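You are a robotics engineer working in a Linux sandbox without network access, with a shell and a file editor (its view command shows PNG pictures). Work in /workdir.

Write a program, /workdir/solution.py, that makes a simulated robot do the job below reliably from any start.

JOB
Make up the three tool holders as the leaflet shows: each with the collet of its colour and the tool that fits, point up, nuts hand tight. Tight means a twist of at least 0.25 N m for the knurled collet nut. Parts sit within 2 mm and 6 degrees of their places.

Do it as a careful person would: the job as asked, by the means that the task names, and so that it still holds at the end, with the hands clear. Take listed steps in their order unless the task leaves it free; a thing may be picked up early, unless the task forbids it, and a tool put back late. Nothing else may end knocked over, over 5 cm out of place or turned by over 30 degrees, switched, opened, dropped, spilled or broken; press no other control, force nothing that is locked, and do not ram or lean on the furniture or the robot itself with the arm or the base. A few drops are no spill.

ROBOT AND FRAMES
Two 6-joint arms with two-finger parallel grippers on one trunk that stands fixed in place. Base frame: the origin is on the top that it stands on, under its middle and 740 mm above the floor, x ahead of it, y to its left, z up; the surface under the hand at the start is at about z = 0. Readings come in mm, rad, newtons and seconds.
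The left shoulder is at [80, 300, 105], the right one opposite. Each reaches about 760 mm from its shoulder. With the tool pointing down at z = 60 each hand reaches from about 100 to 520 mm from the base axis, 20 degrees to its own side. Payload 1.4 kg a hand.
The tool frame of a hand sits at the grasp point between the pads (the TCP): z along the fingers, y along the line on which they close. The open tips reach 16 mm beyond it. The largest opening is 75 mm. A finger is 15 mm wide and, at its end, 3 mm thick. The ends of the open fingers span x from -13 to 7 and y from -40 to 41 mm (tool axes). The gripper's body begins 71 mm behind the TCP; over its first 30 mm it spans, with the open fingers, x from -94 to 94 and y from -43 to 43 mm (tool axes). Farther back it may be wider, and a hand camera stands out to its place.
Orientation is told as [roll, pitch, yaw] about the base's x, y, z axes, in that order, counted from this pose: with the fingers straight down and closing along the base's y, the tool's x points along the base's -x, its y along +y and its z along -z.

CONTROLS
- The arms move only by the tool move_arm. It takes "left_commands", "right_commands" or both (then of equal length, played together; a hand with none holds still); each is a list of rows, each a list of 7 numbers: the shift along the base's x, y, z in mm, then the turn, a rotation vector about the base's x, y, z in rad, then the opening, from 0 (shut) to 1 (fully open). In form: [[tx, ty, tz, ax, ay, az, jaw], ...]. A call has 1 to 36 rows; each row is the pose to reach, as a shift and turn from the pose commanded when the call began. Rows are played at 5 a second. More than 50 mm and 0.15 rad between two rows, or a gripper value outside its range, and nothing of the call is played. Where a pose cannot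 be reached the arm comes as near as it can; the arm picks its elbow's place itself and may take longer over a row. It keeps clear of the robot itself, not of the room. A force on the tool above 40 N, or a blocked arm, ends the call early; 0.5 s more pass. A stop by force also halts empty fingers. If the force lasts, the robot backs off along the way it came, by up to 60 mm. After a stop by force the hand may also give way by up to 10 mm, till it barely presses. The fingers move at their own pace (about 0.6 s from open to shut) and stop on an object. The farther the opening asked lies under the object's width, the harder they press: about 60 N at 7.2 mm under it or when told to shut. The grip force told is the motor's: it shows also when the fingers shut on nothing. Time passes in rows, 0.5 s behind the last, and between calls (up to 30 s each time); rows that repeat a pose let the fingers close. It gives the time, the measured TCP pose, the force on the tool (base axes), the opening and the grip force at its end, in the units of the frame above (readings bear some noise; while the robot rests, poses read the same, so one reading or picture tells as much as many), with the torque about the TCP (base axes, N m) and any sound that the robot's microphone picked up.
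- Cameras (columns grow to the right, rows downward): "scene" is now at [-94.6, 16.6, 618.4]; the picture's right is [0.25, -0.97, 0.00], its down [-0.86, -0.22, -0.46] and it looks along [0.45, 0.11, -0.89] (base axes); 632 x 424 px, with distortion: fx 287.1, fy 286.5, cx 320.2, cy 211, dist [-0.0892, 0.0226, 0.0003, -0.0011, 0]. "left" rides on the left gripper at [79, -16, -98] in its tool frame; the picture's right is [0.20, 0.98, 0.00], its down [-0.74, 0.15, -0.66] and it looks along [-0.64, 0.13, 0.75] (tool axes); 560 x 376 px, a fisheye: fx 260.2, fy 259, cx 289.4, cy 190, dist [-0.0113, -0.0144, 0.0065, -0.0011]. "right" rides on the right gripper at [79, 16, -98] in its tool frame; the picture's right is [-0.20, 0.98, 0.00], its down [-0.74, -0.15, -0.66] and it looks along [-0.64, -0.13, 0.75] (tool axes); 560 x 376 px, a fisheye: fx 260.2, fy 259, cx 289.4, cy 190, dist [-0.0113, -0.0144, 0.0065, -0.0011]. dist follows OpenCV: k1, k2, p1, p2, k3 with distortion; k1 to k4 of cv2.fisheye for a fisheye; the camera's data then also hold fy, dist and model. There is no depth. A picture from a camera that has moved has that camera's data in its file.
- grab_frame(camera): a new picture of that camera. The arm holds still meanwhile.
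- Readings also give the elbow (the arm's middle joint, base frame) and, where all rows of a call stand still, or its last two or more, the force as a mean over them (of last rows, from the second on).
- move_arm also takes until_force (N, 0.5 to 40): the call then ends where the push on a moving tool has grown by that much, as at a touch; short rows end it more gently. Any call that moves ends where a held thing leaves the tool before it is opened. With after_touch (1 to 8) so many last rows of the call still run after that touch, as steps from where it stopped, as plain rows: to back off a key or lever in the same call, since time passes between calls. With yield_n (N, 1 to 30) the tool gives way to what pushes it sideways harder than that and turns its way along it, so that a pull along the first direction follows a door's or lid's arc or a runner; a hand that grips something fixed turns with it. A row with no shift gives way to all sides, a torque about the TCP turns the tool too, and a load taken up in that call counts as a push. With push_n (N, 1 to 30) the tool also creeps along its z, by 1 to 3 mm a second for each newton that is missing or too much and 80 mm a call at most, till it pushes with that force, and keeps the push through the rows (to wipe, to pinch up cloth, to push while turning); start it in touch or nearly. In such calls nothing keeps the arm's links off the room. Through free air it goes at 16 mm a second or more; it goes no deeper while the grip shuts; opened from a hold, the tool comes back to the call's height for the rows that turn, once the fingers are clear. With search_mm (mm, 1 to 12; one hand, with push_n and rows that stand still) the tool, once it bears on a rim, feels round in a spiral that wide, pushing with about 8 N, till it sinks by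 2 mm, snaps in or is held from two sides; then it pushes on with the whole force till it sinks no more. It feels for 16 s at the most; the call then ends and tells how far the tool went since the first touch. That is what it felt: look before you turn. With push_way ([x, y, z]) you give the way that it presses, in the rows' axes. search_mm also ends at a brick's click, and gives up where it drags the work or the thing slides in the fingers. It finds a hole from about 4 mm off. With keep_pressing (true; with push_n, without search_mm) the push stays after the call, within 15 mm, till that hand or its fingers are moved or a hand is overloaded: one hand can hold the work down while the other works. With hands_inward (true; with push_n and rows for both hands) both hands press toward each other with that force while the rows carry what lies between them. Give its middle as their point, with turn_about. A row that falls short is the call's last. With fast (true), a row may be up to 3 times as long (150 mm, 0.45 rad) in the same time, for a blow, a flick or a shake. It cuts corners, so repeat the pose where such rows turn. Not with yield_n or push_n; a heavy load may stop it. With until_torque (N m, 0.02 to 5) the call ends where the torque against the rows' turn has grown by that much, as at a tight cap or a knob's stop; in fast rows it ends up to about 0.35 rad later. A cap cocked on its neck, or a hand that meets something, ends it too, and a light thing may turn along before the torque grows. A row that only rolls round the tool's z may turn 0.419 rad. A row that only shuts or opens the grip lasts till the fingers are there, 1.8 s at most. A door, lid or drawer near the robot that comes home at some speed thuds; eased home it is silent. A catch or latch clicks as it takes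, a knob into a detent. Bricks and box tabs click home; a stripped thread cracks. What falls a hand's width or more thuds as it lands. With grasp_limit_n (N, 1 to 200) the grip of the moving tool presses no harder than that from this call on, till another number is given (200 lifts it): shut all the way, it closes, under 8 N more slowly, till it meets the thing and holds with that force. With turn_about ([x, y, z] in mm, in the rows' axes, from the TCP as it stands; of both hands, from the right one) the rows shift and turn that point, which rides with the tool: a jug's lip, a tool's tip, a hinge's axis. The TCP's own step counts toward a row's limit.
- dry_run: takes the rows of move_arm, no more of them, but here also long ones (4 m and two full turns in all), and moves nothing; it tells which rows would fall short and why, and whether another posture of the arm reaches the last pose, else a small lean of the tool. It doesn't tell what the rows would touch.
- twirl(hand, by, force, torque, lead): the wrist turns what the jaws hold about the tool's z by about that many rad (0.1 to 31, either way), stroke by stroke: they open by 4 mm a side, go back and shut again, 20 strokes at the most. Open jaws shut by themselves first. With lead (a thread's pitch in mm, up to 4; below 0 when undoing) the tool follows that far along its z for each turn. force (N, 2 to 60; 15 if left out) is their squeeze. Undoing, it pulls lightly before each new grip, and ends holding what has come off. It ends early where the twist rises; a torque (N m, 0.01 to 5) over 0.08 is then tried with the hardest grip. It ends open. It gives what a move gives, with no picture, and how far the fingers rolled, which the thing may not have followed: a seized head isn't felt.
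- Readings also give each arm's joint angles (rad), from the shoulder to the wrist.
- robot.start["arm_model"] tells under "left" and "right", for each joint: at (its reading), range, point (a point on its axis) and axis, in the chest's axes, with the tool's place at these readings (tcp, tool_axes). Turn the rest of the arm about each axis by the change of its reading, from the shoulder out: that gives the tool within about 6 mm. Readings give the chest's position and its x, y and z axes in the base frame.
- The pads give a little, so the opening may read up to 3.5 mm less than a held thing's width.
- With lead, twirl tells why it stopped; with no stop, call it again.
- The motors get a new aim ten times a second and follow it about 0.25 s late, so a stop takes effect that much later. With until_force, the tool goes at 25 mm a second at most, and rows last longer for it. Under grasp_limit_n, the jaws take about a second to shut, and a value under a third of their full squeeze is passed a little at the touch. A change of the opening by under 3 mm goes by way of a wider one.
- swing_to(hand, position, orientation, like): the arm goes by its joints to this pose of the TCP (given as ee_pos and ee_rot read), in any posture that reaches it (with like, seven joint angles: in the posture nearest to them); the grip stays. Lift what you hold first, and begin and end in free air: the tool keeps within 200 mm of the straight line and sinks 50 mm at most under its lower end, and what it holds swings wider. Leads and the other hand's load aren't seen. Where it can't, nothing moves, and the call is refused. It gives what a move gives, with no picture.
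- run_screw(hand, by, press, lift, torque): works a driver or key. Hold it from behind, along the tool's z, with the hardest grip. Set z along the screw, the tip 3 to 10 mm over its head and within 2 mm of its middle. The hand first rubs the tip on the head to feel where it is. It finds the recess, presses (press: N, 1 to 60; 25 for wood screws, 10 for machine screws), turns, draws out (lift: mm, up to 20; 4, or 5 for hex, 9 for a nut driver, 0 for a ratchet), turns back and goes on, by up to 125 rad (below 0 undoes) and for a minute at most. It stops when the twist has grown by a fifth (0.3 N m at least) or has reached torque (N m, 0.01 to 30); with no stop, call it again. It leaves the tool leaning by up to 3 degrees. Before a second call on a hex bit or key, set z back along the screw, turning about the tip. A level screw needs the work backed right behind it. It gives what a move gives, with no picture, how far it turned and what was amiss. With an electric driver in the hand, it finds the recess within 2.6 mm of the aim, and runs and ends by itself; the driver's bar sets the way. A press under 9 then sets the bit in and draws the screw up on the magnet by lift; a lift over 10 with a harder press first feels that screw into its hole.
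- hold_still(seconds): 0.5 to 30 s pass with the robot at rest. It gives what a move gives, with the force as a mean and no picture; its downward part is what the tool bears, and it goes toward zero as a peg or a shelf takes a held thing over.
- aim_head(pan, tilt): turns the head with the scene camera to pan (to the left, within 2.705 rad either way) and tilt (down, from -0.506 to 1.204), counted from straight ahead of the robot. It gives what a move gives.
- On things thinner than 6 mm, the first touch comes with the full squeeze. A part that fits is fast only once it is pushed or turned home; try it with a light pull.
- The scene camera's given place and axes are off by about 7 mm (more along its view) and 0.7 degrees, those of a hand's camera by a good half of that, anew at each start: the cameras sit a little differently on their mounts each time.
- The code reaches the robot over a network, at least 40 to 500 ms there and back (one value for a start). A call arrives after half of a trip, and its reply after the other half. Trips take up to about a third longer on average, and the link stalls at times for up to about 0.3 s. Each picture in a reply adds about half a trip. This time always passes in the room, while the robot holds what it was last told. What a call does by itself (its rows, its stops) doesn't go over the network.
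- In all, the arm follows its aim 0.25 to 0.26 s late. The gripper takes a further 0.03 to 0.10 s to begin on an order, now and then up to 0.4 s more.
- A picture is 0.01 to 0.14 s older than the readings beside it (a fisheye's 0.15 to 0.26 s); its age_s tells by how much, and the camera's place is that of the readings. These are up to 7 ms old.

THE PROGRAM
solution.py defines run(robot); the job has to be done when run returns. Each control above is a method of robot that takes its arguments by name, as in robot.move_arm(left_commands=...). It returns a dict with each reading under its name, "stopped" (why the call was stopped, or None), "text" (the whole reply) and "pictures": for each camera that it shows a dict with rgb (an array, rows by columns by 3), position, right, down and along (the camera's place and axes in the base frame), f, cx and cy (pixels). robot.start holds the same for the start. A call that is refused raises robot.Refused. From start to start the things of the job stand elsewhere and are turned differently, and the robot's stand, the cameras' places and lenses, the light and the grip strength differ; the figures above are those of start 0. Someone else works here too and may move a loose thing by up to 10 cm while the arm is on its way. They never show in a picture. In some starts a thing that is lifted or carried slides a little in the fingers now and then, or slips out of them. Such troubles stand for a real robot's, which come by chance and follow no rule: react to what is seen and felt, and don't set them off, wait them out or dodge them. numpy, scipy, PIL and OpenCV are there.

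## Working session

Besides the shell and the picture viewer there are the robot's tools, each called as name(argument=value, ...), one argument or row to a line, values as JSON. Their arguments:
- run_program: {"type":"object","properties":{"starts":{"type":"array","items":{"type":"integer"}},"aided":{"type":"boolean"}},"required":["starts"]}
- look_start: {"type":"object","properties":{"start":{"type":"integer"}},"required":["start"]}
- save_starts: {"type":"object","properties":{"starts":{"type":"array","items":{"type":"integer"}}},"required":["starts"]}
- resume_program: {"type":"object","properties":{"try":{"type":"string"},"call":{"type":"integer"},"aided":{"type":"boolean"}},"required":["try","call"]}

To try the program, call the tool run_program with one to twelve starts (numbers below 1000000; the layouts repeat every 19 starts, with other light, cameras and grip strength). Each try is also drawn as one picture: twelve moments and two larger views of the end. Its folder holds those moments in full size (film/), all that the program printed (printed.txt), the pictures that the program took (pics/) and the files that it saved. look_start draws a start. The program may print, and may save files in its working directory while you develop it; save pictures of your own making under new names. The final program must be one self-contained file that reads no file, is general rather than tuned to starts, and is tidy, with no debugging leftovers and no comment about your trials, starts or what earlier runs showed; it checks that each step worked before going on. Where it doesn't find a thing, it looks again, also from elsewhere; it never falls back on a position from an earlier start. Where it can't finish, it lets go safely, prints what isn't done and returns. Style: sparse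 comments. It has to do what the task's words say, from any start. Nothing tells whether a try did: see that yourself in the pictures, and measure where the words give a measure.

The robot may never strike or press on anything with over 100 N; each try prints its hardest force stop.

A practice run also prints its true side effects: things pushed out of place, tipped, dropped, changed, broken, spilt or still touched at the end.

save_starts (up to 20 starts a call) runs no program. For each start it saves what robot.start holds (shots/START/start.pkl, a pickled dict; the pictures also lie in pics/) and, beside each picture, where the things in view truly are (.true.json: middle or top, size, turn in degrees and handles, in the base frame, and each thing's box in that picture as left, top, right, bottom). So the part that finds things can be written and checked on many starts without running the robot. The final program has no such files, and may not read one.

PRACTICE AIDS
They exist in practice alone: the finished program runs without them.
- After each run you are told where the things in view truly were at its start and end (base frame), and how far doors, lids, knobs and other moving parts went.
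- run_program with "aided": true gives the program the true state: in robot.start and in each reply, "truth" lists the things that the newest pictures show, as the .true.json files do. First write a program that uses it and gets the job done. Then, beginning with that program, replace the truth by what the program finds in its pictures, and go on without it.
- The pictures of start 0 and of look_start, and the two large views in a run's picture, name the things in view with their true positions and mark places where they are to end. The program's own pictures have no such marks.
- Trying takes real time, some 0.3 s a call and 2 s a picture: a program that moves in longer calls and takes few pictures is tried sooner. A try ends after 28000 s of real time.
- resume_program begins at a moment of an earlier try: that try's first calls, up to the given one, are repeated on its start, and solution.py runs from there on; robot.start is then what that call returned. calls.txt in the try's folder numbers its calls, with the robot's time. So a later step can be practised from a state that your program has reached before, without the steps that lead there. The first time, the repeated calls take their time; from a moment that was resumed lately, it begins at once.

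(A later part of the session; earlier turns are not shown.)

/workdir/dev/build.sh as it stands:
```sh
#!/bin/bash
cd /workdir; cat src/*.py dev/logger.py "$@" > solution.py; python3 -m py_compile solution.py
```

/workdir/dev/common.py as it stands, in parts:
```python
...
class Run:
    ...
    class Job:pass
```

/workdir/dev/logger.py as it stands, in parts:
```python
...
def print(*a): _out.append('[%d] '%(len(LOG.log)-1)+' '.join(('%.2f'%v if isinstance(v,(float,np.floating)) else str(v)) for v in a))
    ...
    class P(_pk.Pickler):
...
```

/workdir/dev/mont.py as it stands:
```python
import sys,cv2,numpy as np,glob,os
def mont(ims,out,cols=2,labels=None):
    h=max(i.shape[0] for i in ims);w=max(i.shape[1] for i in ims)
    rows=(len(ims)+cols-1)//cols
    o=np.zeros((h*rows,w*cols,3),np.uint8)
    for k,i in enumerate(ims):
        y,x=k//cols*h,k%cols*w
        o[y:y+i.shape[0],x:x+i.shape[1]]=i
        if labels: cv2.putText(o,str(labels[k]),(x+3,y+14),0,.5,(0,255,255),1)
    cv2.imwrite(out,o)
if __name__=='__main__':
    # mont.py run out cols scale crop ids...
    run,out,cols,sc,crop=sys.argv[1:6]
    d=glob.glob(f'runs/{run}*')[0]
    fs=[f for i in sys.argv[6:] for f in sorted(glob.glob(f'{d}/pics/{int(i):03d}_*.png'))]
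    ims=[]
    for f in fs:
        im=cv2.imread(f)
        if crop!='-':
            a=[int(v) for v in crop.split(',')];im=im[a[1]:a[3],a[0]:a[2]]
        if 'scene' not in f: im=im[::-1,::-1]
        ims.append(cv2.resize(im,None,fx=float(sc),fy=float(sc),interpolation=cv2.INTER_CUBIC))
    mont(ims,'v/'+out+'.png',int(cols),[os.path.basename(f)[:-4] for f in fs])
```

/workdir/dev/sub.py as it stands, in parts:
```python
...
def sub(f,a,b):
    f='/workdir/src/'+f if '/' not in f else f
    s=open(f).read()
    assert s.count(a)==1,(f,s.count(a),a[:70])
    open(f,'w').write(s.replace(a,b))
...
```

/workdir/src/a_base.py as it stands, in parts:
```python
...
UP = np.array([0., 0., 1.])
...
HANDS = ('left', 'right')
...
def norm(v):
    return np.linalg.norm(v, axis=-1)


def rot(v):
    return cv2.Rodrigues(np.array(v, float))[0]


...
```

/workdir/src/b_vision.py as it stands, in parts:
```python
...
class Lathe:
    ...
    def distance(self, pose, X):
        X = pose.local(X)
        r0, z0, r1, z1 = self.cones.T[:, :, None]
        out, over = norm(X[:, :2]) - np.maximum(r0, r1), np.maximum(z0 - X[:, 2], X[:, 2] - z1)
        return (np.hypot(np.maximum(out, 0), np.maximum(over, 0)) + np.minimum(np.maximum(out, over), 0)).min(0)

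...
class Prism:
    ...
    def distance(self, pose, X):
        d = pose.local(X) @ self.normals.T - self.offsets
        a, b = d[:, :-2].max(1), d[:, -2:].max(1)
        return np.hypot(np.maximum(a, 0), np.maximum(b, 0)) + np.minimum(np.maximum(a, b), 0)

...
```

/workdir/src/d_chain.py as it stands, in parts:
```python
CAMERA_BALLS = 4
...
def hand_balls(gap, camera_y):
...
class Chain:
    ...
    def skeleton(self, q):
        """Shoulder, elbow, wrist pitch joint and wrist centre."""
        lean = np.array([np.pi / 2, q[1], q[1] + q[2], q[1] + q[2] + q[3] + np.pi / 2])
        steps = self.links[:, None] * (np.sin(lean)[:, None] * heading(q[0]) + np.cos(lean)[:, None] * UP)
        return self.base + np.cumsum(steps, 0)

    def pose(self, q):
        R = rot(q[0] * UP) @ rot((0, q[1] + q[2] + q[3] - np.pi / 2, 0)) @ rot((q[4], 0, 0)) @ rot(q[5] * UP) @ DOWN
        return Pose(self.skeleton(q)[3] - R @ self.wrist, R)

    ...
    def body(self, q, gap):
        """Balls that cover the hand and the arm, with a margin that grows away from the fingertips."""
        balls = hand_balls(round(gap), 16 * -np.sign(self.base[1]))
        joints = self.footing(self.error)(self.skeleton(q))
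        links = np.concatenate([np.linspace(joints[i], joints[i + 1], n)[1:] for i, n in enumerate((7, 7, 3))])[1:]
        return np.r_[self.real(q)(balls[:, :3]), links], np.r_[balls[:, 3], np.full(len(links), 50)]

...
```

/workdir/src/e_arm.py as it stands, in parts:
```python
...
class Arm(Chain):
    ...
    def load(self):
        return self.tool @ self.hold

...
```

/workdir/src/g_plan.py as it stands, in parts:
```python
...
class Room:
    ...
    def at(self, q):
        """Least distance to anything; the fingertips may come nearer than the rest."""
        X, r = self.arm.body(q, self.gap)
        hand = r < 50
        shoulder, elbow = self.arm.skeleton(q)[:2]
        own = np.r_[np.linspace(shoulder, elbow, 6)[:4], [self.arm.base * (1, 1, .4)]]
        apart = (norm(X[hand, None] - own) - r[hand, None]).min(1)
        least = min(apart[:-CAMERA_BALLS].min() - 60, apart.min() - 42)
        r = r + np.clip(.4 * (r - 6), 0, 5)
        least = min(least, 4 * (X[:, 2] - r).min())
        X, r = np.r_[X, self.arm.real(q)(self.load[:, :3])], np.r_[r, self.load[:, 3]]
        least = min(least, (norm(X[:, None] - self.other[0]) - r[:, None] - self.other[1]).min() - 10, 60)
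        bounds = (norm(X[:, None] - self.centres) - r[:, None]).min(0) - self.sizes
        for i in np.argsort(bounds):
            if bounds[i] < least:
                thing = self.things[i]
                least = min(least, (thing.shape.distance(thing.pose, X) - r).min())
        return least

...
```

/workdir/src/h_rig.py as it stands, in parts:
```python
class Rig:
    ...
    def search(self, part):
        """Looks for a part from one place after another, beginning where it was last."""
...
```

```bash
cd /workdir && cat /tmp/x.py; cat runs/014_start0/log.txt | tail -20; cat dev/t3.py; cat dev/t_plan.py; cat dev/common.py; cat dev/m.py; cat dev/sub.py; ls runs
```

```text
def _run(robot):
    job=Job(robot);LOG.job=None;rng=np.random.default_rng(1)
    arm=job.arms[1]
    for gap in (60,28):
      arm.play(arm.paced([stance(arm,0,240,190,0)],30),gap)
      n=0
      while n<450:
            yaw=rng.uniform(-1.2,.9);z=rng.uniform(18,75);tilt=rng.uniform(-.5,.8);spin=rng.uniform(-2.1,2.1)
            R=rot((spin+yaw)*UP)@rot((0,-tilt,0))@DOWN
            path=[arm.joints(Pose(arm.base*(1,1,0)+r*heading(yaw)+UP*z,R)) for r in np.linspace(220,70,31)]
            path=[q for q in path if arm.slack(q)>0]
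            if len(path)<15:continue
            n+=1
            path=list(np.linspace(arm.q,path[0],6)[1:-1])+path
            rows=[np.r_[(*arm.aim.to(arm.pose(p)),gap/75)].tolist() for p in path]
            try:o=robot.dry_run(**{arm.name+'_commands':rows})
            except robot.Refused as e:continue
            LOG.extra.append((gap,path,o['text'],(yaw,z,tilt,spin)))
[1]   > right hand out of reach, approached as far as the arm can: row 4 (row 4: joint 4 at its end (1 is at the shoulder); short by 7.0 mm and 0.0 rad)
[1] Traceback (most recent call last):
  File "solution.py", line 1683, in run
    else:_run(r)
         ~~~~^^^
  File "solution.py", line 1709, in _run
    arm.play(arm.paced([stance(arm,0,240,190,0)],30),gap)
    ~~~~~~~~^^^^^^^^^^^^^^^^^^^^^^^^^^^^^^^^^^^^^^^^^^^^^
  File "solution.py", line 682, in play
    raise Trouble(stopped)
<run_path>.Trouble: out of reach

[1] wall 1.07 cpu 0.42 {'move_arm': (1, 1)}
exec(open('/workdir/dev/common.py').read())
import re
R=Run('013_start9')
class F:start=R.L[0][2]
J=Job(F);D=[];why={}
for name,path,text in R.extra:
    a=J.arms[HANDS.index(name)];m=re.search(r'\(row (\d+): ([^;]*)',text)
    if m:
        why[m[2]]=why.get(m[2],0)+1
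        if 'body' not in m[2]:continue
        k=int(m[1])-1
        D.append((a,path[k],1))
        if k>8:D.append((a,path[k-2],0))
    else:D.append((a,path[-1],0))
print(why)
pickle.dump([(a.name,q,y) for a,q,y in D],open('/tmp/self.pkl','wb'))
def seg(X,a,b):
    t=np.clip((X-a)@(b-a)/((b-a)@(b-a)),0,1);return norm(X-a-t[:,None]*(b-a))
rows=[]
for a,q,y in D:
    P=a.pose(q);B=hand_balls(26,16*-np.sign(a.base[1]));X=P(B[:,:3]);r=B[:,3];sk=a.skeleton(q)
    own=np.r_[np.linspace(sk[0],sk[1],6)[:4],[a.base*(1,1,.4)]]
    d=norm(X[:,None]-own)-r[:,None];i,j=np.unravel_index(d.argmin(),d.shape)
    rows.append((y,d.min()-49,i-len(B),j,*q))
rows=np.array(rows)
for y in (0,1):print(y,np.percentile(rows[rows[:,0]==y,1],[0,2,10,25,50,75,90,98,100]))
bad=rows[rows[:,0]==1];print(bad[np.argsort(-bad[:,1])][:25])
for key in sorted(set(map(tuple,bad[:,2:4]))):
    s=bad[(bad[:,2:4]==key).all(1),1];print(key,B[int(key[0])],len(s),s.min().round(),np.median(s).round(),s.max().round())
print('-----')
from scipy.optimize import minimize
G=[]
for a,q,y in D:
    P=a.pose(q);B=hand_balls(26,16*-np.sign(a.base[1]));X=P(B[:,:3]);r=B[:,3];sk=a.skeleton(q)
    a.error[:]=0;XX,rr=a.body(q,26)
    post=min((t.shape.distance(t.pose,XX)-rr).min() for t in J.scene.fixed[:2])
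    G.append((a,X,r,sk,y,post,q))
def room(p,g):
    a,X,r,sk,y,post,q=g
    out=heading(q[0])
    d1=seg(X,a.base*(1,1,0),a.base*(1,1,0)+UP*p[2])-p[0]
    d2=seg(X,sk[0],sk[1])-p[1]
    d3=norm(X-sk[0])-p[3]
    rr=r.copy();rr[-4]=p[4]
    return (np.minimum(np.minimum(d1,d2),d3)-rr).min()
H=[g for g in G if g[6][0]*np.sign(g[0].base[1])>-1.1]
f=lambda p:sum(np.logaddexp(0,np.clip(room(p,g)/2*(1 if g[4] else -1),-50,6)) for g in H)
p=minimize(f,[60,30,100,60,24],method='Powell').x;print(p,f(p))
for y in (0,1):print(y,np.percentile([room(p,g) for g in H if g[4]==y],[0,2,10,25,50,75,90,98,100]))
print('inward')
for y in (0,1):print(y,np.sort([min(room(p,g),g[5]) for g in G if g[4]==y and g[6][0]*np.sign(g[0].base[1])<=-1.1]).round())
print('=====')
from scipy.optimize import differential_evolution
def feats(g):
    a,X,r,sk,y,post,q=g
    Y=(X-a.base*(1,1,0))@rot(q[0]*UP)
    return Y,r,seg(X,sk[0],sk[1]),X-a.base*(1,1,0)
F_=[feats(g) for g in H];Y=np.array([f[0] for f in F_]);rr=F_[0][1];D2=np.array([f[2] for f in F_]);W=np.array([f[3] for f in F_]);lab=np.array([g[4] for g in H])
def rooms(p):
    out,over=norm(Y[...,:2]-(p[3],0))-p[0],Y[...,2]-p[2]
    d1=np.hypot(np.maximum(out,0),np.maximum(over,0))+np.minimum(np.maximum(out,over),0)
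    r=rr.copy();r[-4]=p[4]
    return (np.minimum(d1,D2-p[1])-r).min(1)
f=lambda p:np.logaddexp(0,np.clip(rooms(p)/2*(2*lab-1),-50,6)).sum()
p=differential_evolution(f,[(40,90),(20,60),(60,200),(0,30),(0,30)],seed=0,maxiter=40,popsize=10).x;print(p,f(p))
for y in (0,1):print(y,np.percentile(rooms(p)[lab==y],[0,2,10,25,50,75,90,98,100]))
o=np.argsort(-rooms(p)*lab)[:8]
for i in o:print(rooms(p)[i],H[i][6],H[i][0].name,H[i][0].pose(H[i][6]).p)
print(J.arms[0].links)
exec(open('/workdir/dev/common.py').read())
import time
class Fake:
    def __init__(s,st):s.start=st
def setup(s):
    d=pickle.load(open(f'shots/{s}/start.pkl','rb'));T=json.load(open(f'shots/{s}/pics/000_scene.true.json'))['things']
    J=Job(Fake(d));S=J.scene;g=lambda n:[t for t in T if n in t['name']]
    P=lambda t,a=0:Pose(np.array(t['centre'])*(1,1,0),rot(UP*np.radians(t['yaw']+90)*a))
    S.fixture=Pose(P(g('magn')[0]).p-(360,460,0));poses=holder_poses(S.fixture)
    S.holders={c:Thing(c,HOLDER,p) for c,p in zip(COLOURS,poses)};S.fixed+=[Thing('plate',PLATE,S.fixture)]+[Thing('lug',LUG,p@Pose((34,0,0))) for p in poses]
    S.leaflet.pose=P(g('leaflet')[0],1)@Pose((-96,0,0));S.tool_block.pose=P(g('tool block')[0],1);S.collet_block.pose=P(g('collet block')[0],1)
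    for c,n in zip(COLOURS,('thin','drill','thick')):S.collets[c].pose=P(g(c+'-r')[0]);S.tools[c].pose=P(g(n)[0]).moved(4*UP) if g(n) else None
    for t in S.tools.values():
        if t.pose is None:t.pose=Pose([p for p in S.tool_block.pose(TOOL_SLOTS) if all(u.pose is None or norm(u.pose.p-p)>9 for u in S.tools.values())][0])
    for n,t in zip(S.nuts,g('nut')):n.pose=P(t)
    return J
if __name__=='__main__':
  for s in map(int,sys.argv[1:]) if sys.argv[1:] else range(19):
    t0=time.time();J=setup(s);S=J.scene;o=[]
    def drive(arm,q,gap=None):
        path=Room(S,arm,max(gap or 0,arm.gap)).route(arm.q,q,25 if arm.views else 45);n=len(arm.paced(path,35));arm.q=q;arm.aim=arm.pose(q);arm.gap=gap or arm.gap
        if n>42:o.append(f'<long {n}>')
    J.drive=drive
    def at(arm,pose):arm.q=arm.solve(pose);arm.aim=arm.pose(arm.q)
    try:
        for arm in J.arms:
            def look(arm):
                arm.views+=1
                if len(sys.argv)==2:print(arm.q)
                class P:anchored=False
                return P
            J.look=look;J.calibrate(arm)
            arm.rest=stance(arm,1.5*np.sign(arm.base[1]),230,230,.55);J.park(arm)
        for kind,c in product(SEATS,COLOURS):
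            parts=S.loose(dict(collet=[S.collets[c]],tool=[S.tools[c]],nut=S.nuts)[kind])
            part=J.share(parts,c)
            def pick(part,arm,hold,spin):
                g=hand_at(part.pose.moved(40*UP),spin,hold);J.travel(arm,arm.solve(g),part.width+18)
                o.append(f'{arm.name[0]}{np.arctan2(-hold.z[0],-hold.z[2]):.2f}:{J.access(arm,part,hold,Target(part.pose))[0]:.1f}'.replace('0.','.'));arm.held,arm.hold,arm.gap=part,hold,part.width
            def down(arm,t):
                co,sp=J.access(arm,arm.held,arm.hold,t);J.travel(arm,arm.solve(hand_at(t.pose.moved(t.rise*UP),sp,arm.hold)));arm.held.pose=t.pose;arm.held=None
                if not t.skip:o.append('>%d,%d>'%tuple(t.pose.p[:2]))
                if co>.5:o.append('(%.1f)'%co)
            J.pick,J.set_down=pick,down
            for k in range(3):
                if not any(a.held for a in J.arms):J.fetch(part,J.seat(kind,c))
            down([a for a in J.arms if a.held][0],J.seat(kind,c))
            part.pose,part.holder=J.over(c,SEATS[kind]),c
            if kind=='nut':a,h,f,l=J.strokes(part);o.append(f'[{a.name[0]}{angle(h.z,-UP):.2f} {f-l:.1f}]'.replace('0.','.'))
    except Trouble as e:o.append('TROUBLE '+str(e))
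    print(s,*o,round(time.time()-t0))
import glob,pickle,sys,os,json
os.chdir('/workdir');sys.path.insert(0,'dev')
for f in sorted(glob.glob('src/*.py')): exec(compile(open(f).read(),f,'exec'))
from mont import mont
np.set_printoptions(suppress=True,linewidth=170,precision=2)
def shots(run):
    L=pickle.load(open(glob.glob(f'runs/{run}*')[0]+'/log.pkl','rb'));last={};out=[]
    for i,(n,k,o) in enumerate(L):
        if 'left_ee_pos' in o: last=o
        if n=='grab_frame': out.append((i,k['camera'],o['pictures'][k['camera']],last,o.get('truth')))
    return L[0][2],out
def draw(pic,uvs,scale=3,box=None,cols=((0,0,255),(0,255,0),(255,0,255),(0,255,255)),flip=True):
    if box is None:
        a=np.vstack(uvs);lo=np.maximum(a.min(0)-10,0).astype(int);hi=(a.max(0)+10).astype(int);box=(*lo,*hi)
    im=pic.rgb[box[1]:box[3],box[0]:box[2],::-1].astype(np.uint8)
    if scale>20: scale=scale/max(im.shape[:2])
    im=cv2.resize(im,None,fx=scale,fy=scale,interpolation=cv2.INTER_CUBIC)
    for uv,c in zip(uvs,cols*9):
        for p in (uv-box[:2]+.5)*scale-.5: cv2.circle(im,(int(round(p[0])),int(round(p[1]))),1 if scale>2.5 else 0,c,-1)
    return im[::-1,::-1].copy() if flip and pic.fisheye else im
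class Run:
    "a logged try, with the program's state before each call"
    def __init__(s,run,extra=None):
        s.dir=glob.glob(f'runs/{run}*')[0];s.L=pickle.load(open(s.dir+'/log.pkl','rb'));s.extra,s.states=pickle.load(open(s.dir+'/extra.pkl','rb'))
    def job(s,i): return _loads(s.states[i])
    def pic(s,i):
        "picture of call i, posed with the state after it"
        n,k,o=s.L[i];c=k['camera'];pic=Picture(o['pictures'][c]);J=s.job(i if i in s.states else i-1)
        if c!='scene':
            a=J.arms[HANDS.index(c)];pic.pose=a.tool@a.mount();pic.free[grown(gripper_mask(pic,a.mount(),a.gap),3)]=0
            J.scene.hide_arms(pic,[b for b in J.arms if b is not a]);return pic,J,a
        J.scene.hide_arms(pic,J.arms);return pic,J,None
    def truth(s,i,name,near=0):
        c=[t for t in s.L[i][2].get('truth',()) if name in t['name']]
        return min(c,key=lambda t:norm(np.array(t['centre'])-near)) if c else None
import io as _io,pickle as _pk
_s=open('dev/logger.py').read();exec(_s[_s.index('def _named'):_s.index('class _Log')])
LOG=None
if 0:
    class Job:pass
# m.py run cols scale crop|- calls...  -> v/m.png (pictures by call number)
import sys,pickle,glob,cv2,numpy as np
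sys.path.insert(0,'/workdir/dev');from mont import mont
run,cols,sc,crop=sys.argv[1:5];L=pickle.load(open(glob.glob(f'/workdir/runs/{run}*')[0]+'/log.pkl','rb'));ims=[]
for i in sys.argv[5:]:
    n,k,o=L[int(i)];c=k['camera'] if k else 'scene';im=np.array(o['pictures'][c]['rgb'],np.uint8)[...,::-1]
    if c!='scene':im=im[::-1,::-1]
    if crop!='-':a=[int(v) for v in crop.split(',')];im=im[a[1]:a[3],a[0]:a[2]]
    ims.append(cv2.resize(im,None,fx=float(sc),fy=float(sc),interpolation=cv2.INTER_CUBIC if float(sc)>1 else cv2.INTER_AREA))
mont(ims,'/workdir/v/m.png',int(cols),sys.argv[5:])
import sys
def sub(f,a,b):
    f='/workdir/src/'+f if '/' not in f else f
    s=open(f).read()
    assert s.count(a)==1,(f,s.count(a),a[:70])
    open(f,'w').write(s.replace(a,b))
def cut(f,a,z,b):
    "replace from the start of a up to (not including) z; z=None: to the end"
    f='/workdir/src/'+f if '/' not in f else f
    s=open(f).read()
    assert s.count(a)==1,(f,s.count(a),a[:70])
    i=s.index(a);j=len(s) if z is None else s.index(z,i+1)
    open(f,'w').write(s[:i]+b+s[j:])
002_start1
003_start1
004_start1
004_start8
005_start8
006_start8
007_start8
008_start8
009_start8
010_start8
011_start0
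011_start13
011_start8
011_start9
012_start13
013_start9
014_start0
```

```bash
cd /workdir && sed -i 's/stance(arm,0,240,190,0)/stance(arm,0,250,170,.3)/' /tmp/x.py && dev/build.sh /tmp/x.py && echo ok
```

```text
ok
```

run_program(
  starts=[0],
  aided=true,
)

```text
start 0: the program ran to its end; ended at 53 s after 902 calls; force stops 0; side effects: none; picture: runs/015_start0/film.png
truly, at the start (base frame, mm): red-ringed collet middle [178.0, 63.0, 17.0], turned 145.0 degrees; thin end mill middle [344.0, -225.0, 37.0], turned -109.0 degrees; yellow-ringed collet middle [199.0, 171.0, 17.0], turned -92.0 degrees; spotting drill middle [380.0, -120.0, 41.0], turned -109.0 degrees; blue-ringed collet middle [209.0, 451.0, 17.0], turned 116.0 degrees; thick end mill middle [362.0, -172.0, 46.0], turned -109.0 degrees; knurled collet nut middle [186.0, 238.0, 11.0], turned -74.0 degrees; knurled collet nut middle [424.0, 83.0, 11.0], turned -154.0 degrees; knurled collet nut middle [205.0, -57.0, 11.0], turned -43.0 degrees; tool block middle [362.0, -172.0, 13.0], turned -109.0 degrees; collet block middle [285.0, 390.0, 9.0], turned -90.0 degrees; leaflet middle [618.0, 186.0, 133.0], turned -90.0 degrees; calculator middle [670.0, -380.0, 10.0], turned -102.0 degrees; magnifying glass middle [670.0, 560.0, 9.0], turned -70.0 degrees
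truly, at the end (base frame, mm): red-ringed collet middle [178.0, 63.0, 17.0], turned 145.0 degrees; thin end mill middle [344.0, -225.0, 37.0], turned -109.0 degrees; yellow-ringed collet middle [199.0, 171.0, 17.0], turned -92.0 degrees; spotting drill middle [380.0, -120.0, 41.0], turned -109.0 degrees; blue-ringed collet middle [209.0, 451.0, 17.0], turned 116.0 degrees; thick end mill middle [362.0, -172.0, 46.0], turned -109.0 degrees; knurled collet nut middle [186.0, 238.0, 11.0], turned -74.0 degrees; knurled collet nut middle [424.0, 83.0, 11.0], turned -154.0 degrees; knurled collet nut middle [205.0, -57.0, 11.0], turned -43.0 degrees; collet block middle [285.0, 390.0, 9.0], turned -90.0 degrees; tool block middle [362.0, -172.0, 13.0], turned -109.0 degrees; leaflet middle [618.0, 186.0, 133.0], turned -90.0 degrees; magnifying glass middle [670.0, 560.0, 9.0], turned -70.0 degrees; calculator middle [670.0, -380.0, 10.0], turned -102.0 degrees
```

```bash
cd /workdir && cat > dev/t6.py <<'E'
exec(open('/workdir/dev/common.py').read())
import re
from scipy.optimize import differential_evolution,minimize
R=Run('015_start0')
class F:start=R.L[0][2]
J=Job(F);D=[];why={};a=J.arms[1];B=[]
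for gap,path,text,par in R.extra:
    m=re.search(r'\(row (\d+): ([^;]*)',text)
    if m:
        why[m[2]]=why.get(m[2],0)+1
        k=int(m[1])-1
        if k<6:continue
        if 'body' not in m[2]:D.append((gap,path[k-1],0));continue
        D.append((gap,path[k],1));D.append((gap,path[k-1],0))
        B.append((gap,*par,norm((a.pose(path[k]).p-a.base)[:2])))
    else:D.append((gap,path[-1],0))
print(why,len(D),a.links,a.base)
B=np.array(B)
for gap in (60,28):
  print(gap)
  for t0 in (-.5,-.2,.1,.4):
    print(t0,[np.round(np.median(s)) if len(s:=B[(B[:,0]==gap)&(B[:,3]>t0)&(B[:,3]<t0+.3)&(B[:,4]>s0)&(B[:,4]<s0+.6),5]) else None for s0 in np.arange(-2.1,2,.6)])
pickle.dump(D,open('/tmp/self2.pkl','wb'))
def old(gap,q):
    Bl=hand_balls(gap,16);X=a.pose(q)(Bl[:,:3]);r=Bl[:,3];sk=a.skeleton(q)
    own=np.r_[np.linspace(sk[0],sk[1],6)[:4],[a.base*(1,1,.4)]]
    d=norm(X[:,None]-own)-r[:,None];d[:-4]-=60;d[-4:]-=42
    i,j=np.unravel_index(d.argmin(),d.shape);return d.min(),i-len(Bl),j
O=np.array([(g,y,*old(g,q)) for g,q,y in D])
for y in (0,1):print(y,np.percentile(O[O[:,1]==y,2],[0,2,10,25,50,75,90,98,100]))
bad=O[O[:,1]==1]
for key in sorted(set(map(tuple,bad[:,[0,3,4]]))):
    s=bad[(bad[:,[0,3,4]]==key).all(1),2];print(np.array(key),hand_balls(int(key[0]),16)[int(key[1])],len(s),s.min().round(),np.median(s).round(),s.max().round())
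E
python3 dev/t6.py
```

```text
{"the arm would meet the robot's body": 873} 1757 [ 20.   264.04 252.3   74.06] [  60.1 -300.1  104.9]
60
-0.5 [np.float64(120.0), np.float64(100.0), np.float64(85.0), np.float64(105.0), np.float64(102.0), np.float64(105.0), np.float64(120.0)]
-0.2 [np.float64(125.0), np.float64(115.0), np.float64(93.0), np.float64(140.0), np.float64(125.0), np.float64(115.0), np.float64(125.0)]
0.1 [np.float64(122.0), np.float64(120.0), np.float64(110.0), np.float64(177.0), np.float64(150.0), np.float64(120.0), np.float64(125.0)]
0.4 [np.float64(115.0), np.float64(125.0), np.float64(125.0), np.float64(200.0), np.float64(145.0), np.float64(130.0), np.float64(125.0)]
28
-0.5 [np.float64(113.0), np.float64(85.0), np.float64(85.0), np.float64(100.0), np.float64(105.0), np.float64(95.0), np.float64(110.0)]
-0.2 [np.float64(110.0), np.float64(100.0), np.float64(88.0), np.float64(135.0), np.float64(120.0), np.float64(95.0), np.float64(110.0)]
0.1 [np.float64(105.0), np.float64(110.0), np.float64(100.0), np.float64(175.0), np.float64(135.0), np.float64(105.0), np.float64(105.0)]
0.4 [np.float64(113.0), np.float64(115.0), np.float64(120.0), np.float64(195.0), np.float64(168.0), np.float64(115.0), np.float64(100.0)]
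0 [-29.46 -25.9  -21.66 -17.44 -12.34  -3.18   3.99  15.63  48.96]
1 [-33.78 -30.63 -26.23 -21.98 -16.58  -7.07  -0.32   9.98  44.09]
[ 28. -68.   0.] [  1.46 -21.78 -26.     7.42] 3 -17.0 -16.0 -14.0
[ 28. -58.   0.] [ -0.73 -24.37 -37.    10.05] 8 -18.0 -16.0 11.0
[ 28. -57.   0.] [ -0.73  24.37 -37.    10.05] 3 -19.0 -19.0 -15.0
[ 28. -48.   0.] [ -3.4  -27.2  -48.    12.75] 24 -20.0 -17.0 6.0
[ 28. -47.   0.] [ -3.4   27.2  -48.    12.75] 12 -23.0 -17.0 12.0
[ 28. -46.   0.] [-15.5  -27.2  -48.    12.75] 2 -19.0 -18.0 -18.0
[ 28. -45.   0.] [-15.5   27.2  -48.    12.75] 3 -25.0 -23.0 -22.0
[ 28. -44.   0.] [-27.6  -27.2  -48.    12.75] 1 -22.0 -22.0 -22.0
[ 28. -43.   0.] [-27.6   27.2  -48.    12.75] 3 -21.0 -21.0 -19.0
[ 28. -42.   0.] [-39.7  -27.2  -48.    12.75] 1 -22.0 -22.0 -22.0
[ 28. -40.   0.] [-51.8  -27.2  -48.    12.75] 1 -20.0 -20.0 -20.0
[ 28. -26.   0.] [-10. -30. -82.  25.] 113 -30.0 -21.0 16.0
[ 28. -22.   0.] [-10.  30. -82.  25.] 76 -34.0 -23.0 -5.0
[ 28. -21.   0.] [-33. -30. -82.  25.] 24 -32.0 -24.0 11.0
[ 28. -17.   0.] [-33.  30. -82.  25.] 20 -33.0 -25.0 20.0
[ 28. -16.   0.] [-56. -30. -82.  25.] 6 -31.0 -29.0 -18.0
[ 28. -12.   0.] [-56.  30. -82.  25.] 2 -32.0 -30.0 -28.0
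[28. -4.  0.] [  80.   16. -100.   24.] 73 -11.0 -2.0 10.0
[28. -4.  1.] [  80.   16. -100.   24.] 48 -18.0 -10.0 20.0
[28. -4.  2.] [  80.   16. -100.   24.] 3 -16.0 -11.0 -3.0
[28. -4.  4.] [  80.   16. -100.   24.] 3 -4.0 8.0 13.0
[ 60. -78.   0.] [  3.05 -35.49 -16.     5.3 ] 1 29.0 29.0 29.0
[ 60. -68.   0.] [  1.46 -37.78 -26.     7.42] 2 -16.0 -15.0 -14.0
[ 60. -58.   0.] [ -0.73 -40.37 -37.    10.05] 7 -18.0 -16.0 15.0
[ 60. -57.   0.] [ -0.73  40.37 -37.    10.05] 1 -18.0 -18.0 -18.0
[ 60. -48.   0.] [ -3.4  -43.2  -48.    12.75] 26 -20.0 -17.0 8.0
[ 60. -47.   0.] [ -3.4   43.2  -48.    12.75] 22 -23.0 -18.0 11.0
[ 60. -46.   0.] [-15.5  -43.2  -48.    12.75] 3 -22.0 -20.0 -20.0
[ 60. -45.   0.] [-15.5   43.2  -48.    12.75] 4 -23.0 -21.0 -20.0
[ 60. -44.   0.] [-27.6  -43.2  -48.    12.75] 1 -21.0 -21.0 -21.0
[ 60. -43.   0.] [-27.6   43.2  -48.    12.75] 5 -25.0 -21.0 -12.0
[ 60. -42.   0.] [-39.7  -43.2  -48.    12.75] 1 -19.0 -19.0 -19.0
[ 60. -41.   0.] [-39.7   43.2  -48.    12.75] 3 -18.0 -18.0 -9.0
[ 60. -40.   0.] [-51.8  -43.2  -48.    12.75] 3 -22.0 -19.0 -18.0
[ 60. -39.   0.] [-51.8   43.2  -48.    12.75] 4 -19.0 -18.0 -17.0
[ 60. -38.   0.] [ -3.7  -43.5  -60.    13.12] 4 -20.0 -16.0 -14.0
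[ 60. -37.   0.] [ -3.7   43.5  -60.    13.12] 1 -15.0 -15.0 -15.0
[ 60. -26.   0.] [-10. -40. -82.  25.] 84 -34.0 -20.0 44.0
[ 60. -25.   0.] [-10. -20. -82.  25.] 1 -16.0 -16.0 -16.0
[ 60. -22.   0.] [-10.  40. -82.  25.] 74 -33.0 -19.0 15.0
[ 60. -21.   0.] [-33. -40. -82.  25.] 14 -27.0 -21.0 -4.0
[ 60. -17.   0.] [-33.  40. -82.  25.] 22 -27.0 -22.0 7.0
[ 60. -16.   0.] [-56. -40. -82.  25.] 7 -26.0 -22.0 -1.0
[ 60. -12.   0.] [-56.  40. -82.  25.] 9 -26.0 -20.0 -14.0
[60. -4.  0.] [  80.   16. -100.   24.] 67 -12.0 -4.0 7.0
[60. -4.  1.] [  80.   16. -100.   24.] 66 -18.0 -13.0 6.0
[60. -4.  2.] [  80.   16. -100.   24.] 2 -12.0 -12.0 -12.0
[60. -4.  4.] [  80.   16. -100.   24.] 2 -2.0 2.0 7.0
```

```bash
cd /workdir && cat >> dev/t6.py <<'E'
print('=====')
D=[(a,g,q,y) for g,q,y in D]
R2=Run('013_start9')
class F2:start=R2.L[0][2]
J2=Job(F2)
D+=[(J2.arms[HANDS.index(n)],26,q,y) for n,q,y in pickle.load(open('/tmp/self.pkl','rb'))]
def seg(X,a,b):
    t=np.clip((X-a)@(b-a)/((b-a)@(b-a)),0,1);return norm(X-a-t[:,None]*(b-a))
Y=[];D2=[];PO=[];W=[]
for a,g,q,y in D:
    Bl=hand_balls(g,16*-np.sign(a.base[1]));X=a.pose(q)(Bl[:,:3]);rr=Bl[:,3];sk=a.skeleton(q)
    Y.append((X-a.base*(1,1,0))@rot(q[0]*UP));D2.append(seg(X,sk[0],sk[1]));W.append(X-a.base*(1,1,0))
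    a.error[:]=0;XX,r2=a.body(q,g)
    PO.append(min((t.shape.distance(t.pose,XX)-r2).min() for t in J.scene.fixed[:2]))
Y,D2,PO,W=map(np.array,(Y,D2,PO,W));lab=np.array([d[3] for d in D]);yaw=np.array([d[2][0]*np.sign(d[0].base[1]) for d in D])
pickle.dump((Y,D2,PO,W,lab,yaw,rr,[d[1:3] for d in D]),open('/tmp/self3.pkl','wb'))
E
python3 dev/t6.py >/dev/null; cat > dev/t7.py <<'E'
exec(open('/workdir/dev/common.py').read())
from scipy.optimize import differential_evolution,minimize
Y,D2,PO,W,lab,yaw,rr,GQ=pickle.load(open('/tmp/self3.pkl','rb'))
def rooms(p,all=False):
    out,over=norm(Y[...,:2]-(p[3],0))-p[0],Y[...,2]-p[2]
    d1=np.hypot(np.maximum(out,0),np.maximum(over,0))+np.minimum(np.maximum(out,over),0)
    r=rr.copy();r[-4]=p[4];r[-26:-6]=p[5]
    d=np.minimum(d1,D2-p[1])-r
    return d if all else d.min(1)
f=lambda p:np.logaddexp(0,np.clip(rooms(p)/1.5*(2*lab-1),-50,5)).sum()
p=minimize(f,[55,35,130,5,20,20],method='Powell').x;print(p,f(p))
for y in (0,1):print(y,np.percentile(rooms(p)[lab==y],[0,2,10,25,50,75,90,98,100]))
r=rooms(p);o=np.argsort(-r*lab)[:110:3]
for i in o:print(r[i].round(),PO[i].round(),yaw[i].round(2),GQ[i],rooms(p,1)[i].argmin()-len(rr),W[i,rooms(p,1)[i].argmin()].round())
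E
python3 dev/t7.py
```

```text
[ 43.39  37.95 108.23  23.03  19.39  13.74] 2131.358792022811
0 [-24.95  -7.82  -2.45   0.5    4.02  15.36  39.84  79.1  166.07]
1 [-21.27 -11.53  -6.81  -4.27  -1.48   3.23  18.41  90.15 190.69]
191.0 19.0 -1.54 (26, array([-1.54,  0.44,  1.09,  0.05,  0.45,  0.98])) -6 [  28. -383.  243.]
180.0 19.0 -1.56 (26, array([ 1.56,  0.46,  1.04,  0.1 , -0.43, -0.84])) -4 [-63. 314. 184.]
167.0 -9.0 -1.71 (26, array([-1.71,  0.44,  1.09,  0.05,  0.45,  0.69])) -4 [ -93. -288.  182.]
158.0 -56.0 -2.16 (26, array([-2.16,  0.44,  1.09,  0.05,  0.73,  1.93])) -5 [-184. -323.  305.]
147.0 6.0 -1.82 (26, array([ 1.82,  0.46,  1.04,  0.1 , -0.08,  0.82])) -4 [ 12. 301. 229.]
133.0 9.0 -1.82 (26, array([-1.82,  0.44,  1.09,  0.05,  0.14, -0.62])) -4 [  -3. -282.  225.]
112.0 28.0 -1.75 (26, array([ 1.75,  0.46,  1.04,  0.1 , -0.1 ,  0.39])) -4 [ -9. 266. 226.]
90.0 58.0 -1.56 (26, array([ 1.56, -0.01,  1.46,  0.04,  0.12,  0.45])) -4 [ 33. 162. 246.]
41.0 126.0 -0.96 (60, array([ 0.96, -0.7 ,  2.53, -0.9 , -0.5 , -0.58])) -4 [ 36. 120.  48.]
36.0 130.0 -0.89 (60, array([ 0.89, -0.75,  2.53, -0.69, -0.63, -0.85])) -4 [ 36. 115.  46.]
35.0 118.0 -1.02 (28, array([ 1.02, -0.74,  2.5 , -0.57, -0.68, -1.01])) -26 [ 91.  67. 100.]
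33.0 243.0 1.36 (60, array([-1.36, -0.23,  2.22, -0.31,  0.05, -0.46])) -4 [ 86. -57. 134.]
30.0 200.0 1.49 (28, array([-1.49, -0.44,  2.36, -0.31,  0.23, -1.39])) -21 [  33. -104.  104.]
29.0 239.0 1.39 (28, array([-1.39, -0.25,  2.26, -0.31,  0.06, -0.47])) -4 [ 85. -50. 132.]
27.0 103.0 -1.2 (60, array([ 1.2 , -0.29,  2.38, -0.4 , -0.36,  1.26])) -31 [64. 84. 62.]
26.0 143.0 0.84 (60, array([-0.84, -0.63,  2.41, -0.53,  0.68,  1.08])) -4 [  40. -102.   63.]
25.0 162.0 1.04 (26, array([ 1.04, -0.54,  2.19, -0.18,  0.05,  0.46])) -4 [ 80.   7. 157.]
24.0 153.0 1.21 (26, array([-1.21, -0.59,  2.19,  0.1 ,  0.71,  1.79])) -47 [ 70. -64. 128.]
23.0 130.0 -1.05 (26, array([-1.05, -0.49,  2.24, -0.1 , -0.19, -2.  ])) -28 [ 24. -97. 119.]
23.0 159.0 0.54 (26, array([-0.54, -0.65,  2.18,  0.02,  0.22, -1.67])) -40 [ 87. -27. 134.]
23.0 200.0 1.63 (26, array([-1.63, -0.48,  2.08,  0.1 ,  0.16, -0.81])) -78 [ 40. -78. 120.]
22.0 161.0 0.89 (26, array([-0.89, -0.55,  2.31, -0.23, -0.18,  1.83])) -7 [ 70. -72. 120.]
22.0 160.0 0.71 (26, array([ 0.71, -0.58,  2.25, -0.1 ,  0.17,  1.56])) -43 [ 74.  69. 107.]
22.0 116.0 -1.19 (60, array([ 1.19, -0.33,  2.32, -0.3 , -0.26,  1.14])) -35 [66. 74. 84.]
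22.0 129.0 1.1 (26, array([ 1.1 , -0.68,  2.16,  0.08, -0.56, -1.54])) -58 [ 67.  60. 127.]
21.0 132.0 -0.91 (26, array([-0.91, -0.54,  2.15, -0.01, -0.04,  1.02])) -57 [ 31. -88. 121.]
21.0 237.0 -0.15 (26, array([-0.15, -0.62,  2.17,  0.02, -0.02, -1.71])) -50 [ 94. -12. 121.]
20.0 200.0 1.1 (60, array([-1.1 , -0.39,  2.35, -0.29,  0.38, -1.33])) -28 [ 55. -83.  75.]
20.0 148.0 -0.75 (26, array([-0.75, -0.64,  2.09,  0.06,  0.13,  1.08])) -77 [ 56. -71. 118.]
20.0 216.0 -0.08 (26, array([-0.08, -0.66,  2.1 ,  0.12,  0.05,  1.45])) -69 [ 87. -14. 121.]
20.0 126.0 -1.46 (26, array([-1.46, -0.6 ,  2.22, -0.03,  0.2 , -1.51])) -40 [ 25. -93. 120.]
19.0 143.0 -0.77 (26, array([ 0.77, -0.62,  2.16,  0.09, -0.52, -1.71])) -58 [ 81.  44. 120.]
19.0 242.0 1.31 (60, array([-1.31, -0.23,  2.2 , -0.2 ,  0.13, -0.59])) -48 [ 27. -94.  87.]
19.0 227.0 1.27 (60, array([-1.27, -0.3 ,  2.29, -0.14,  0.58,  2.06])) -33 [ 55. -80.  87.]
19.0 162.0 1.39 (26, array([-1.39, -0.59,  2.15,  0.13,  0.28, -1.09])) -60 [ 50. -69. 122.]
17.0 208.0 -0.74 (26, array([ 0.74, -0.61,  2.16,  0.1 , -0.23,  1.2 ])) -49 [ 76.  39. 127.]
17.0 191.0 1.72 (26, array([ 1.72, -0.57,  2.2 , -0.01, -0.11,  1.17])) -43 [  5.  91. 124.]
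```

```bash
cd /workdir && cat > dev/t7.py <<'E'
exec(open('/workdir/dev/common.py').read())
from scipy.optimize import differential_evolution,minimize
Y,D2,PO,W,lab,yaw,rr,GQ=pickle.load(open('/tmp/self3.pkl','rb'))
k=yaw>-1.4;Y,D2,PO,W,lab,yaw=(a[k].astype(np.float32) for a in (Y,D2,PO,W,lab,yaw));GQ=[g for g,kk in zip(GQ,k) if kk]
def parts(p):
    d1=norm(Y-np.float32([p[3],0,p[2]]))-p[0]
    e=np.maximum(np.abs(W)-np.float32([42,102,0]),0);d3=norm(e)-p[6]
    r=rr.copy();r[-4]=p[4];r[-26:-6]=p[5];r[-6:-4]+=p[7];r[-3:]=p[8]
    return np.array([d1,D2-p[1],d3])-r.astype(np.float32)
rooms=lambda p:parts(p).min((0,2))
f=lambda p:np.logaddexp(0,np.clip(rooms(p)/2*(2*lab-1),-50,8)).sum()
p=differential_evolution(f,[(30,80),(10,60),(80,130),(0,35),(0,40),(0,35),(0,50),(-30,10),(0,30)],seed=0,maxiter=45,popsize=7,polish=False).x;print(p,f(p))
for y in (0,1):print(y,np.percentile(rooms(p)[lab==y],[0,2,10,25,50,75,90,98,100]))
r=rooms(p);o=np.argsort(-r*lab)[:60:3];P=parts(p)
for i in o:
    a,b=np.unravel_index(P[:,i].argmin(),P[:,i].shape);print(r[i].round(),yaw[i].round(2),GQ[i],a,b-len(rr),Y[i,b].round())
E
time python3 dev/t7.py
```

```text
[ 44.71  34.85  99.27  22.18  20.31  15.13  15.99 -26.21   5.86] 2015.706585131828
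0 [-12.84  -5.74  -2.41   0.35   3.41  12.43  36.29  74.31 107.6 ]
1 [-12.84  -9.17  -6.76  -4.5   -2.04   2.01  12.47  23.04  36.57]
37.0 1.53 (60, array([-1.53,  0.02,  1.97,  0.  ,  0.18, -0.38])) 2 -106 [107.  18.  54.]
28.0 -1.12 (60, array([ 1.12, -0.3 ,  2.35, -0.35, -0.38,  1.24])) 0 -17 [105. -29.  95.]
27.0 -1.24 (28, array([ 1.24, -0.4 ,  2.39, -0.35, -0.29,  1.33])) 0 -17 [105. -27.  94.]
26.0 0.66 (28, array([-0.66, -0.19,  2.11, -0.02, -0.21,  0.57])) 0 -57 [ 97. -30. 105.]
25.0 1.67 (28, array([-1.67, -0.37,  2.36, -0.33,  0.37, -1.32])) 2 -70 [114.  64.  41.]
24.0 -0.42 (28, array([ 0.42, -0.83,  2.52, -0.64, -0.48, -0.69])) 2 -4 [87. 50. 58.]
23.0 -1.25 (26, array([ 1.25, -0.39,  2.13, -0.07,  0.05, -0.42])) 0 -58 [ 99.   2. 110.]
23.0 0.57 (26, array([-0.57, -0.53,  2.24, -0.13,  0.03, -1.22])) 0 -46 [ 99.  22. 106.]
22.0 0.94 (26, array([ 0.94, -0.5 ,  1.99,  0.15, -0.07,  0.74])) 0 -109 [ 80. -35. 108.]
22.0 1.07 (60, array([-1.07, -0.38,  2.16, -0.13,  0.03, -0.38])) 0 -58 [ 97. -17.  98.]
21.0 -1.2 (60, array([ 1.2 , -0.29,  2.38, -0.4 , -0.36,  1.26])) 2 -39 [103. -23.  47.]
21.0 1.17 (60, array([-1.17, -0.22,  2.13, -0.13,  0.09, -0.4 ])) 2 -106 [99.  3. 39.]
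21.0 -0.43 (26, array([-0.43, -0.55,  2.27, -0.09, -0.39,  1.39])) 0 -27 [ 98. -17. 112.]
20.0 -0.91 (26, array([-0.91, -0.54,  2.15, -0.01, -0.04,  1.02])) 0 -47 [ 88. -26. 132.]
20.0 -0.57 (26, array([-0.57, -0.63,  2.16, -0.02, -0.25, -1.31])) 0 -48 [ 93.   2. 129.]
19.0 1.18 (60, array([-1.18, -0.49,  2.23, -0.24, -0.04, -0.55])) 2 -110 [104.  -9.  37.]
19.0 -0.08 (26, array([-0.08, -0.66,  2.1 ,  0.12,  0.05,  1.45])) 0 -61 [ 86.  -9. 130.]
19.0 -0.15 (26, array([-0.15, -0.62,  2.17,  0.02, -0.02, -1.71])) 0 -40 [ 91.  -7. 132.]
18.0 1.1 (26, array([ 1.1 , -0.68,  2.16,  0.08, -0.56, -1.54])) 0 -48 [ 81. -29. 138.]
18.0 -0.05 (26, array([-0.05, -0.64,  2.02,  0.12,  0.1 ,  0.88])) 0 -103 [ 85. -10. 112.]
real	0m19.678s
user	0m17.615s
sys	0m2.263s
```

```bash
cd /workdir && python3 - <<'E'
import sys;sys.path.insert(0,'dev')
from sub import *
sub('g_plan.py',"least = min(apart[:-CAMERA_BALLS].min() - 60, apart.min() - 42)","least = .7 * min(apart[:-CAMERA_BALLS].min() - 46, apart.min() - 34)")
E
(python3 dev/t_plan.py 0 1 2 3 4 5 6 7 8 9 > /tmp/p1.txt &  python3 dev/t_plan.py 10 11 12 13 14 15 16 17 18 > /tmp/p2.txt; wait); cat /tmp/p1.txt /tmp/p2.txt
```

```text
0 l.20:.0 l.20:.1 l.20:.0 r.80:.2 l.50:.1 r.35:.0 l.20:.4 [l.00 2.8] l.35:.3 [l.20 2.8] r.35:.3 [l.20 2.7] 8
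1 r.20:.0 r.35:.1 r.20:.3 r.35:.2 r.35:.3 r.35:.1 l.35:.3 [r.20 2.7] l.50:.2 [r.00 2.8] r.20:2.1 [r.00 2.8] 16
2 r.20:.0 r.50:.3 r.20:.2 r.35:.2 r.35:.0 r.35:.0 r.35:.3 [r.00 2.8] r.35:.3 [r.00 2.8] r.35:.3 [r.00 2.8] 8
3 l.20:.0 l.50:1.4 r.20:.0 r.35:.2 r.35:.4 r.35:.0 l.35:.3 [l.20 2.7] l.50:.2 [r.00 2.8] r.35:.3 [r.00 2.8] 15
4 l.20:.0 l.50:.0 r.20:.0 r.35:.2 r.35:.0 r.35:.0 l.35:.3 [r.20 2.7] r.20:1.0 [r.00 2.8] r.35:.3 [r.00 2.8] 9
5 r.20:.0 r.50:.0 l.80:.2 r.35:.2 r.35:.0 r.35:.0 l.35:.3 [l.20 2.5] r.35:.3 [r.00 2.8] r.35:.3 [r.00 2.8] 8
6 r.20:.0 r.35:.0 r.20:.1 r.35:.2 r.35:.0 r.35:.0 r.20:.3 [r.00 2.8] r-.20:2.1 >120,-100> r.35:.3 [r.00 2.8] r.35:.3 [r.00 2.8] 17
7 r.20:.2 r.20:.1 r.20:.0 r.35:.2 r.35:.1 r.35:.0 r.65:.2 [r.00 2.8] r.35:.3 [r.00 2.8] r.35:.4 [r.00 2.8] 8
8 l.20:.0 r.20:.0 r.65:.4 r.35:.2 r.20:1.3 (0.8) r.35:.1 l.35:.3 [l.20 2.7] r.35:.3 [r.00 2.8] r.35:.3 [r.00 2.8] 9
9 l-.20:.1 l.35:.0 r.20:.0 r.35:.2 r.20:2.4 (0.5) r.35:.6 l.35:.3 [l.20 2.8] r.35:.3 [r.00 2.8] r.35:.3 [r.00 2.8] 10
10 l.65:.0 l.50:.0 r.20:.0 r.35:.2 r.35:1.0 r.35:.1 l.35:.3 [r.20 2.7] l.50:.2 [r.00 2.8] r.35:.3 [r.00 2.8] 9
11 r.20:.1 r.20:.0 l.80:.1 r.35:.3 r.35:.1 r.35:.1 l.35:.3 [r.20 2.7] r.35:.4 [r.00 2.8] r.35:.3 [r.00 2.8] 8
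12 l.20:.1 l.20:.0 l.20:.0 l.80:.9 l.35:.0 l.35:.0 l.35:.3 [l.00 2.8] l.35:1.8 [l.20 2.8] r.35:.3 [l.00 2.8] 16
13 r.20:.0 r.20:.0 r.20:.3 r.35:.2 r.35:.0 r.35:.0 l.35:.3 [r.00 2.8] l.65:.2 [r.00 2.8] r.35:1.9 [r.00 2.8] 15
14 l.35:.0 r.20:.0 r.20:.0 r.35:.2 r.35:.0 r.35:.0 l.35:.3 [r.20 2.8] r.35:.4 [r.00 2.8] r.20:.4 [r.00 2.8] 8
15 r.20:.2 l.50:.0 l.65:.0 r.35:.2 l1.00:1.5 r.35:.5 l.65:.6 [r.20 2.7] r.50:.3 [r.00 2.8] r.35:.3 [r.00 2.8] 10
16 r.20:.1 r.20:.0 r.80:.0 r.35:.2 r.20:.7 (0.6) r.35:.0 r.35:.3 [r.20 2.8] r.35:.3 [r.00 2.8] r.35:.3 [r.00 2.8] 8
17 r.50:.6 l.50:.0 r.20:.1 r.35:.3 r.35:.1 r.35:.3 l.35:.3 [r.20 2.7] l.50:.2 [r.00 2.8] r.35:.3 [r.00 2.8] 9
18 l.20:.0 r.20:.0 r.20:.0 r.35:.2 r.35:.1 r.35:1.1 l.35:.3 [l.20 2.7] r.35:.3 [r.00 2.8] r.35:.3 [r.00 2.8] 8
```

```bash
cd /workdir && dev/build.sh
```

```text
(no output)
```

run_program(
  starts=[6,9],
  aided=true,
)

```text
start 6: the program ran to its end; ended at 762 s after 419 calls; force stops 0; side effects: none; picture: runs/016_start6/film.png
truly, at the start (base frame, mm): red-ringed collet middle [438.0, -41.0, 17.0], turned -42.0 degrees; thin end mill middle [245.0, -621.0, 37.0], turned -84.0 degrees; yellow-ringed collet middle [407.0, 25.0, 17.0], turned 171.0 degrees; spotting drill middle [234.0, -510.0, 41.0], turned -84.0 degrees; blue-ringed collet middle [164.0, 46.0, 17.0], turned -100.0 degrees; thick end mill middle [240.0, -565.0, 46.0], turned -84.0 degrees; knurled collet nut middle [368.0, -77.0, 11.0], turned -106.0 degrees; knurled collet nut middle [160.0, -255.0, 11.0], turned 26.0 degrees; knurled collet nut middle [74.0, -565.0, 11.0], turned 76.0 degrees; leaflet middle [586.0, -370.0, 133.0], turned -94.0 degrees; magnifying glass middle [620.0, 210.0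, 9.0], turned -70.0 degrees; collet block middle [235.0, 40.0, 9.0], turned -90.0 degrees; tool block middle [240.0, -565.0, 13.0], turned -84.0 degrees
truly, at the end (base frame, mm): red-ringed collet middle [260.0, -150.0, 94.0], turned -42.0 degrees; thin end mill middle [260.0, -150.0, 110.0], turned 12.0 degrees; yellow-ringed collet middle [260.0, -250.0, 94.0], turned 135.0 degrees; spotting drill middle [260.0, -250.0, 114.0], turned -13.0 degrees; blue-ringed collet middle [260.0, -350.0, 94.0], turned -137.0 degrees; thick end mill middle [260.0, -350.0, 119.0], turned -36.0 degrees; knurled collet nut middle [260.0, -150.0, 100.0], turned -101.0 degrees; knurled collet nut middle [160.0, -255.0, 11.0], turned 26.0 degrees; knurled collet nut middle [260.0, -350.0, 100.0], turned 130.0 degrees; tool block middle [240.0, -565.0, 13.0], turned -84.0 degrees

start 9: the program ran to its end; ended at 831 s after 499 calls; force stops 0; side effects: none; picture: runs/016_start9/film.png
truly, at the start (base frame, mm): red-ringed collet middle [154.0, 238.0, 17.0], turned -108.0 degrees; thin end mill middle [194.0, -392.0, 37.0], turned -72.0 degrees; yellow-ringed collet middle [317.0, 185.0, 17.0], turned 157.0 degrees; spotting drill middle [160.0, -285.0, 41.0], turned -72.0 degrees; blue-ringed collet middle [120.0, -106.0, 17.0], turned 175.0 degrees; knurled collet nut middle [397.0, 154.0, 11.0], turned 88.0 degrees; knurled collet nut middle [339.0, 76.0, 11.0], turned 180.0 degrees; knurled collet nut middle [394.0, -207.0, 11.0], turned 156.0 degrees; collet block middle [235.0, 190.0, 9.0], turned -90.0 degrees; leaflet middle [553.0, -119.0, 133.0], turned -86.0 degrees; tool block middle [177.0, -338.0, 13.0], turned -72.0 degrees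; magnifying glass middle [620.0, 360.0, 9.0], turned -70.0 degrees; calculator middle [620.0, -580.0, 10.0], turned -102.0 degrees
truly, at the end (base frame, mm): red-ringed collet middle [260.0, 0.0, 94.0], turned -60.0 degrees; thin end mill middle [260.0, 0.0, 110.0], turned -74.0 degrees; yellow-ringed collet middle [260.0, -100.0, 94.0], turned 121.0 degrees; spotting drill middle [160.0, -285.0, 41.0], turned -72.0 degrees; blue-ringed collet middle [260.0, -200.0, 94.0], turned 139.0 degrees; thick end mill middle [260.0, -200.0, 119.0], turned 0.0 degrees; knurled collet nut middle [260.0, 0.0, 100.0], turned 25.0 degrees; knurled collet nut middle [339.0, 76.0, 11.0], turned 180.0 degrees; knurled collet nut middle [260.0, -200.0, 100.0], turned 124.0 degrees; tool block middle [177.0, -338.0, 13.0], turned -72.0 degrees; collet block middle [235.0, 190.0, 9.0], turned -90.0 degrees
```

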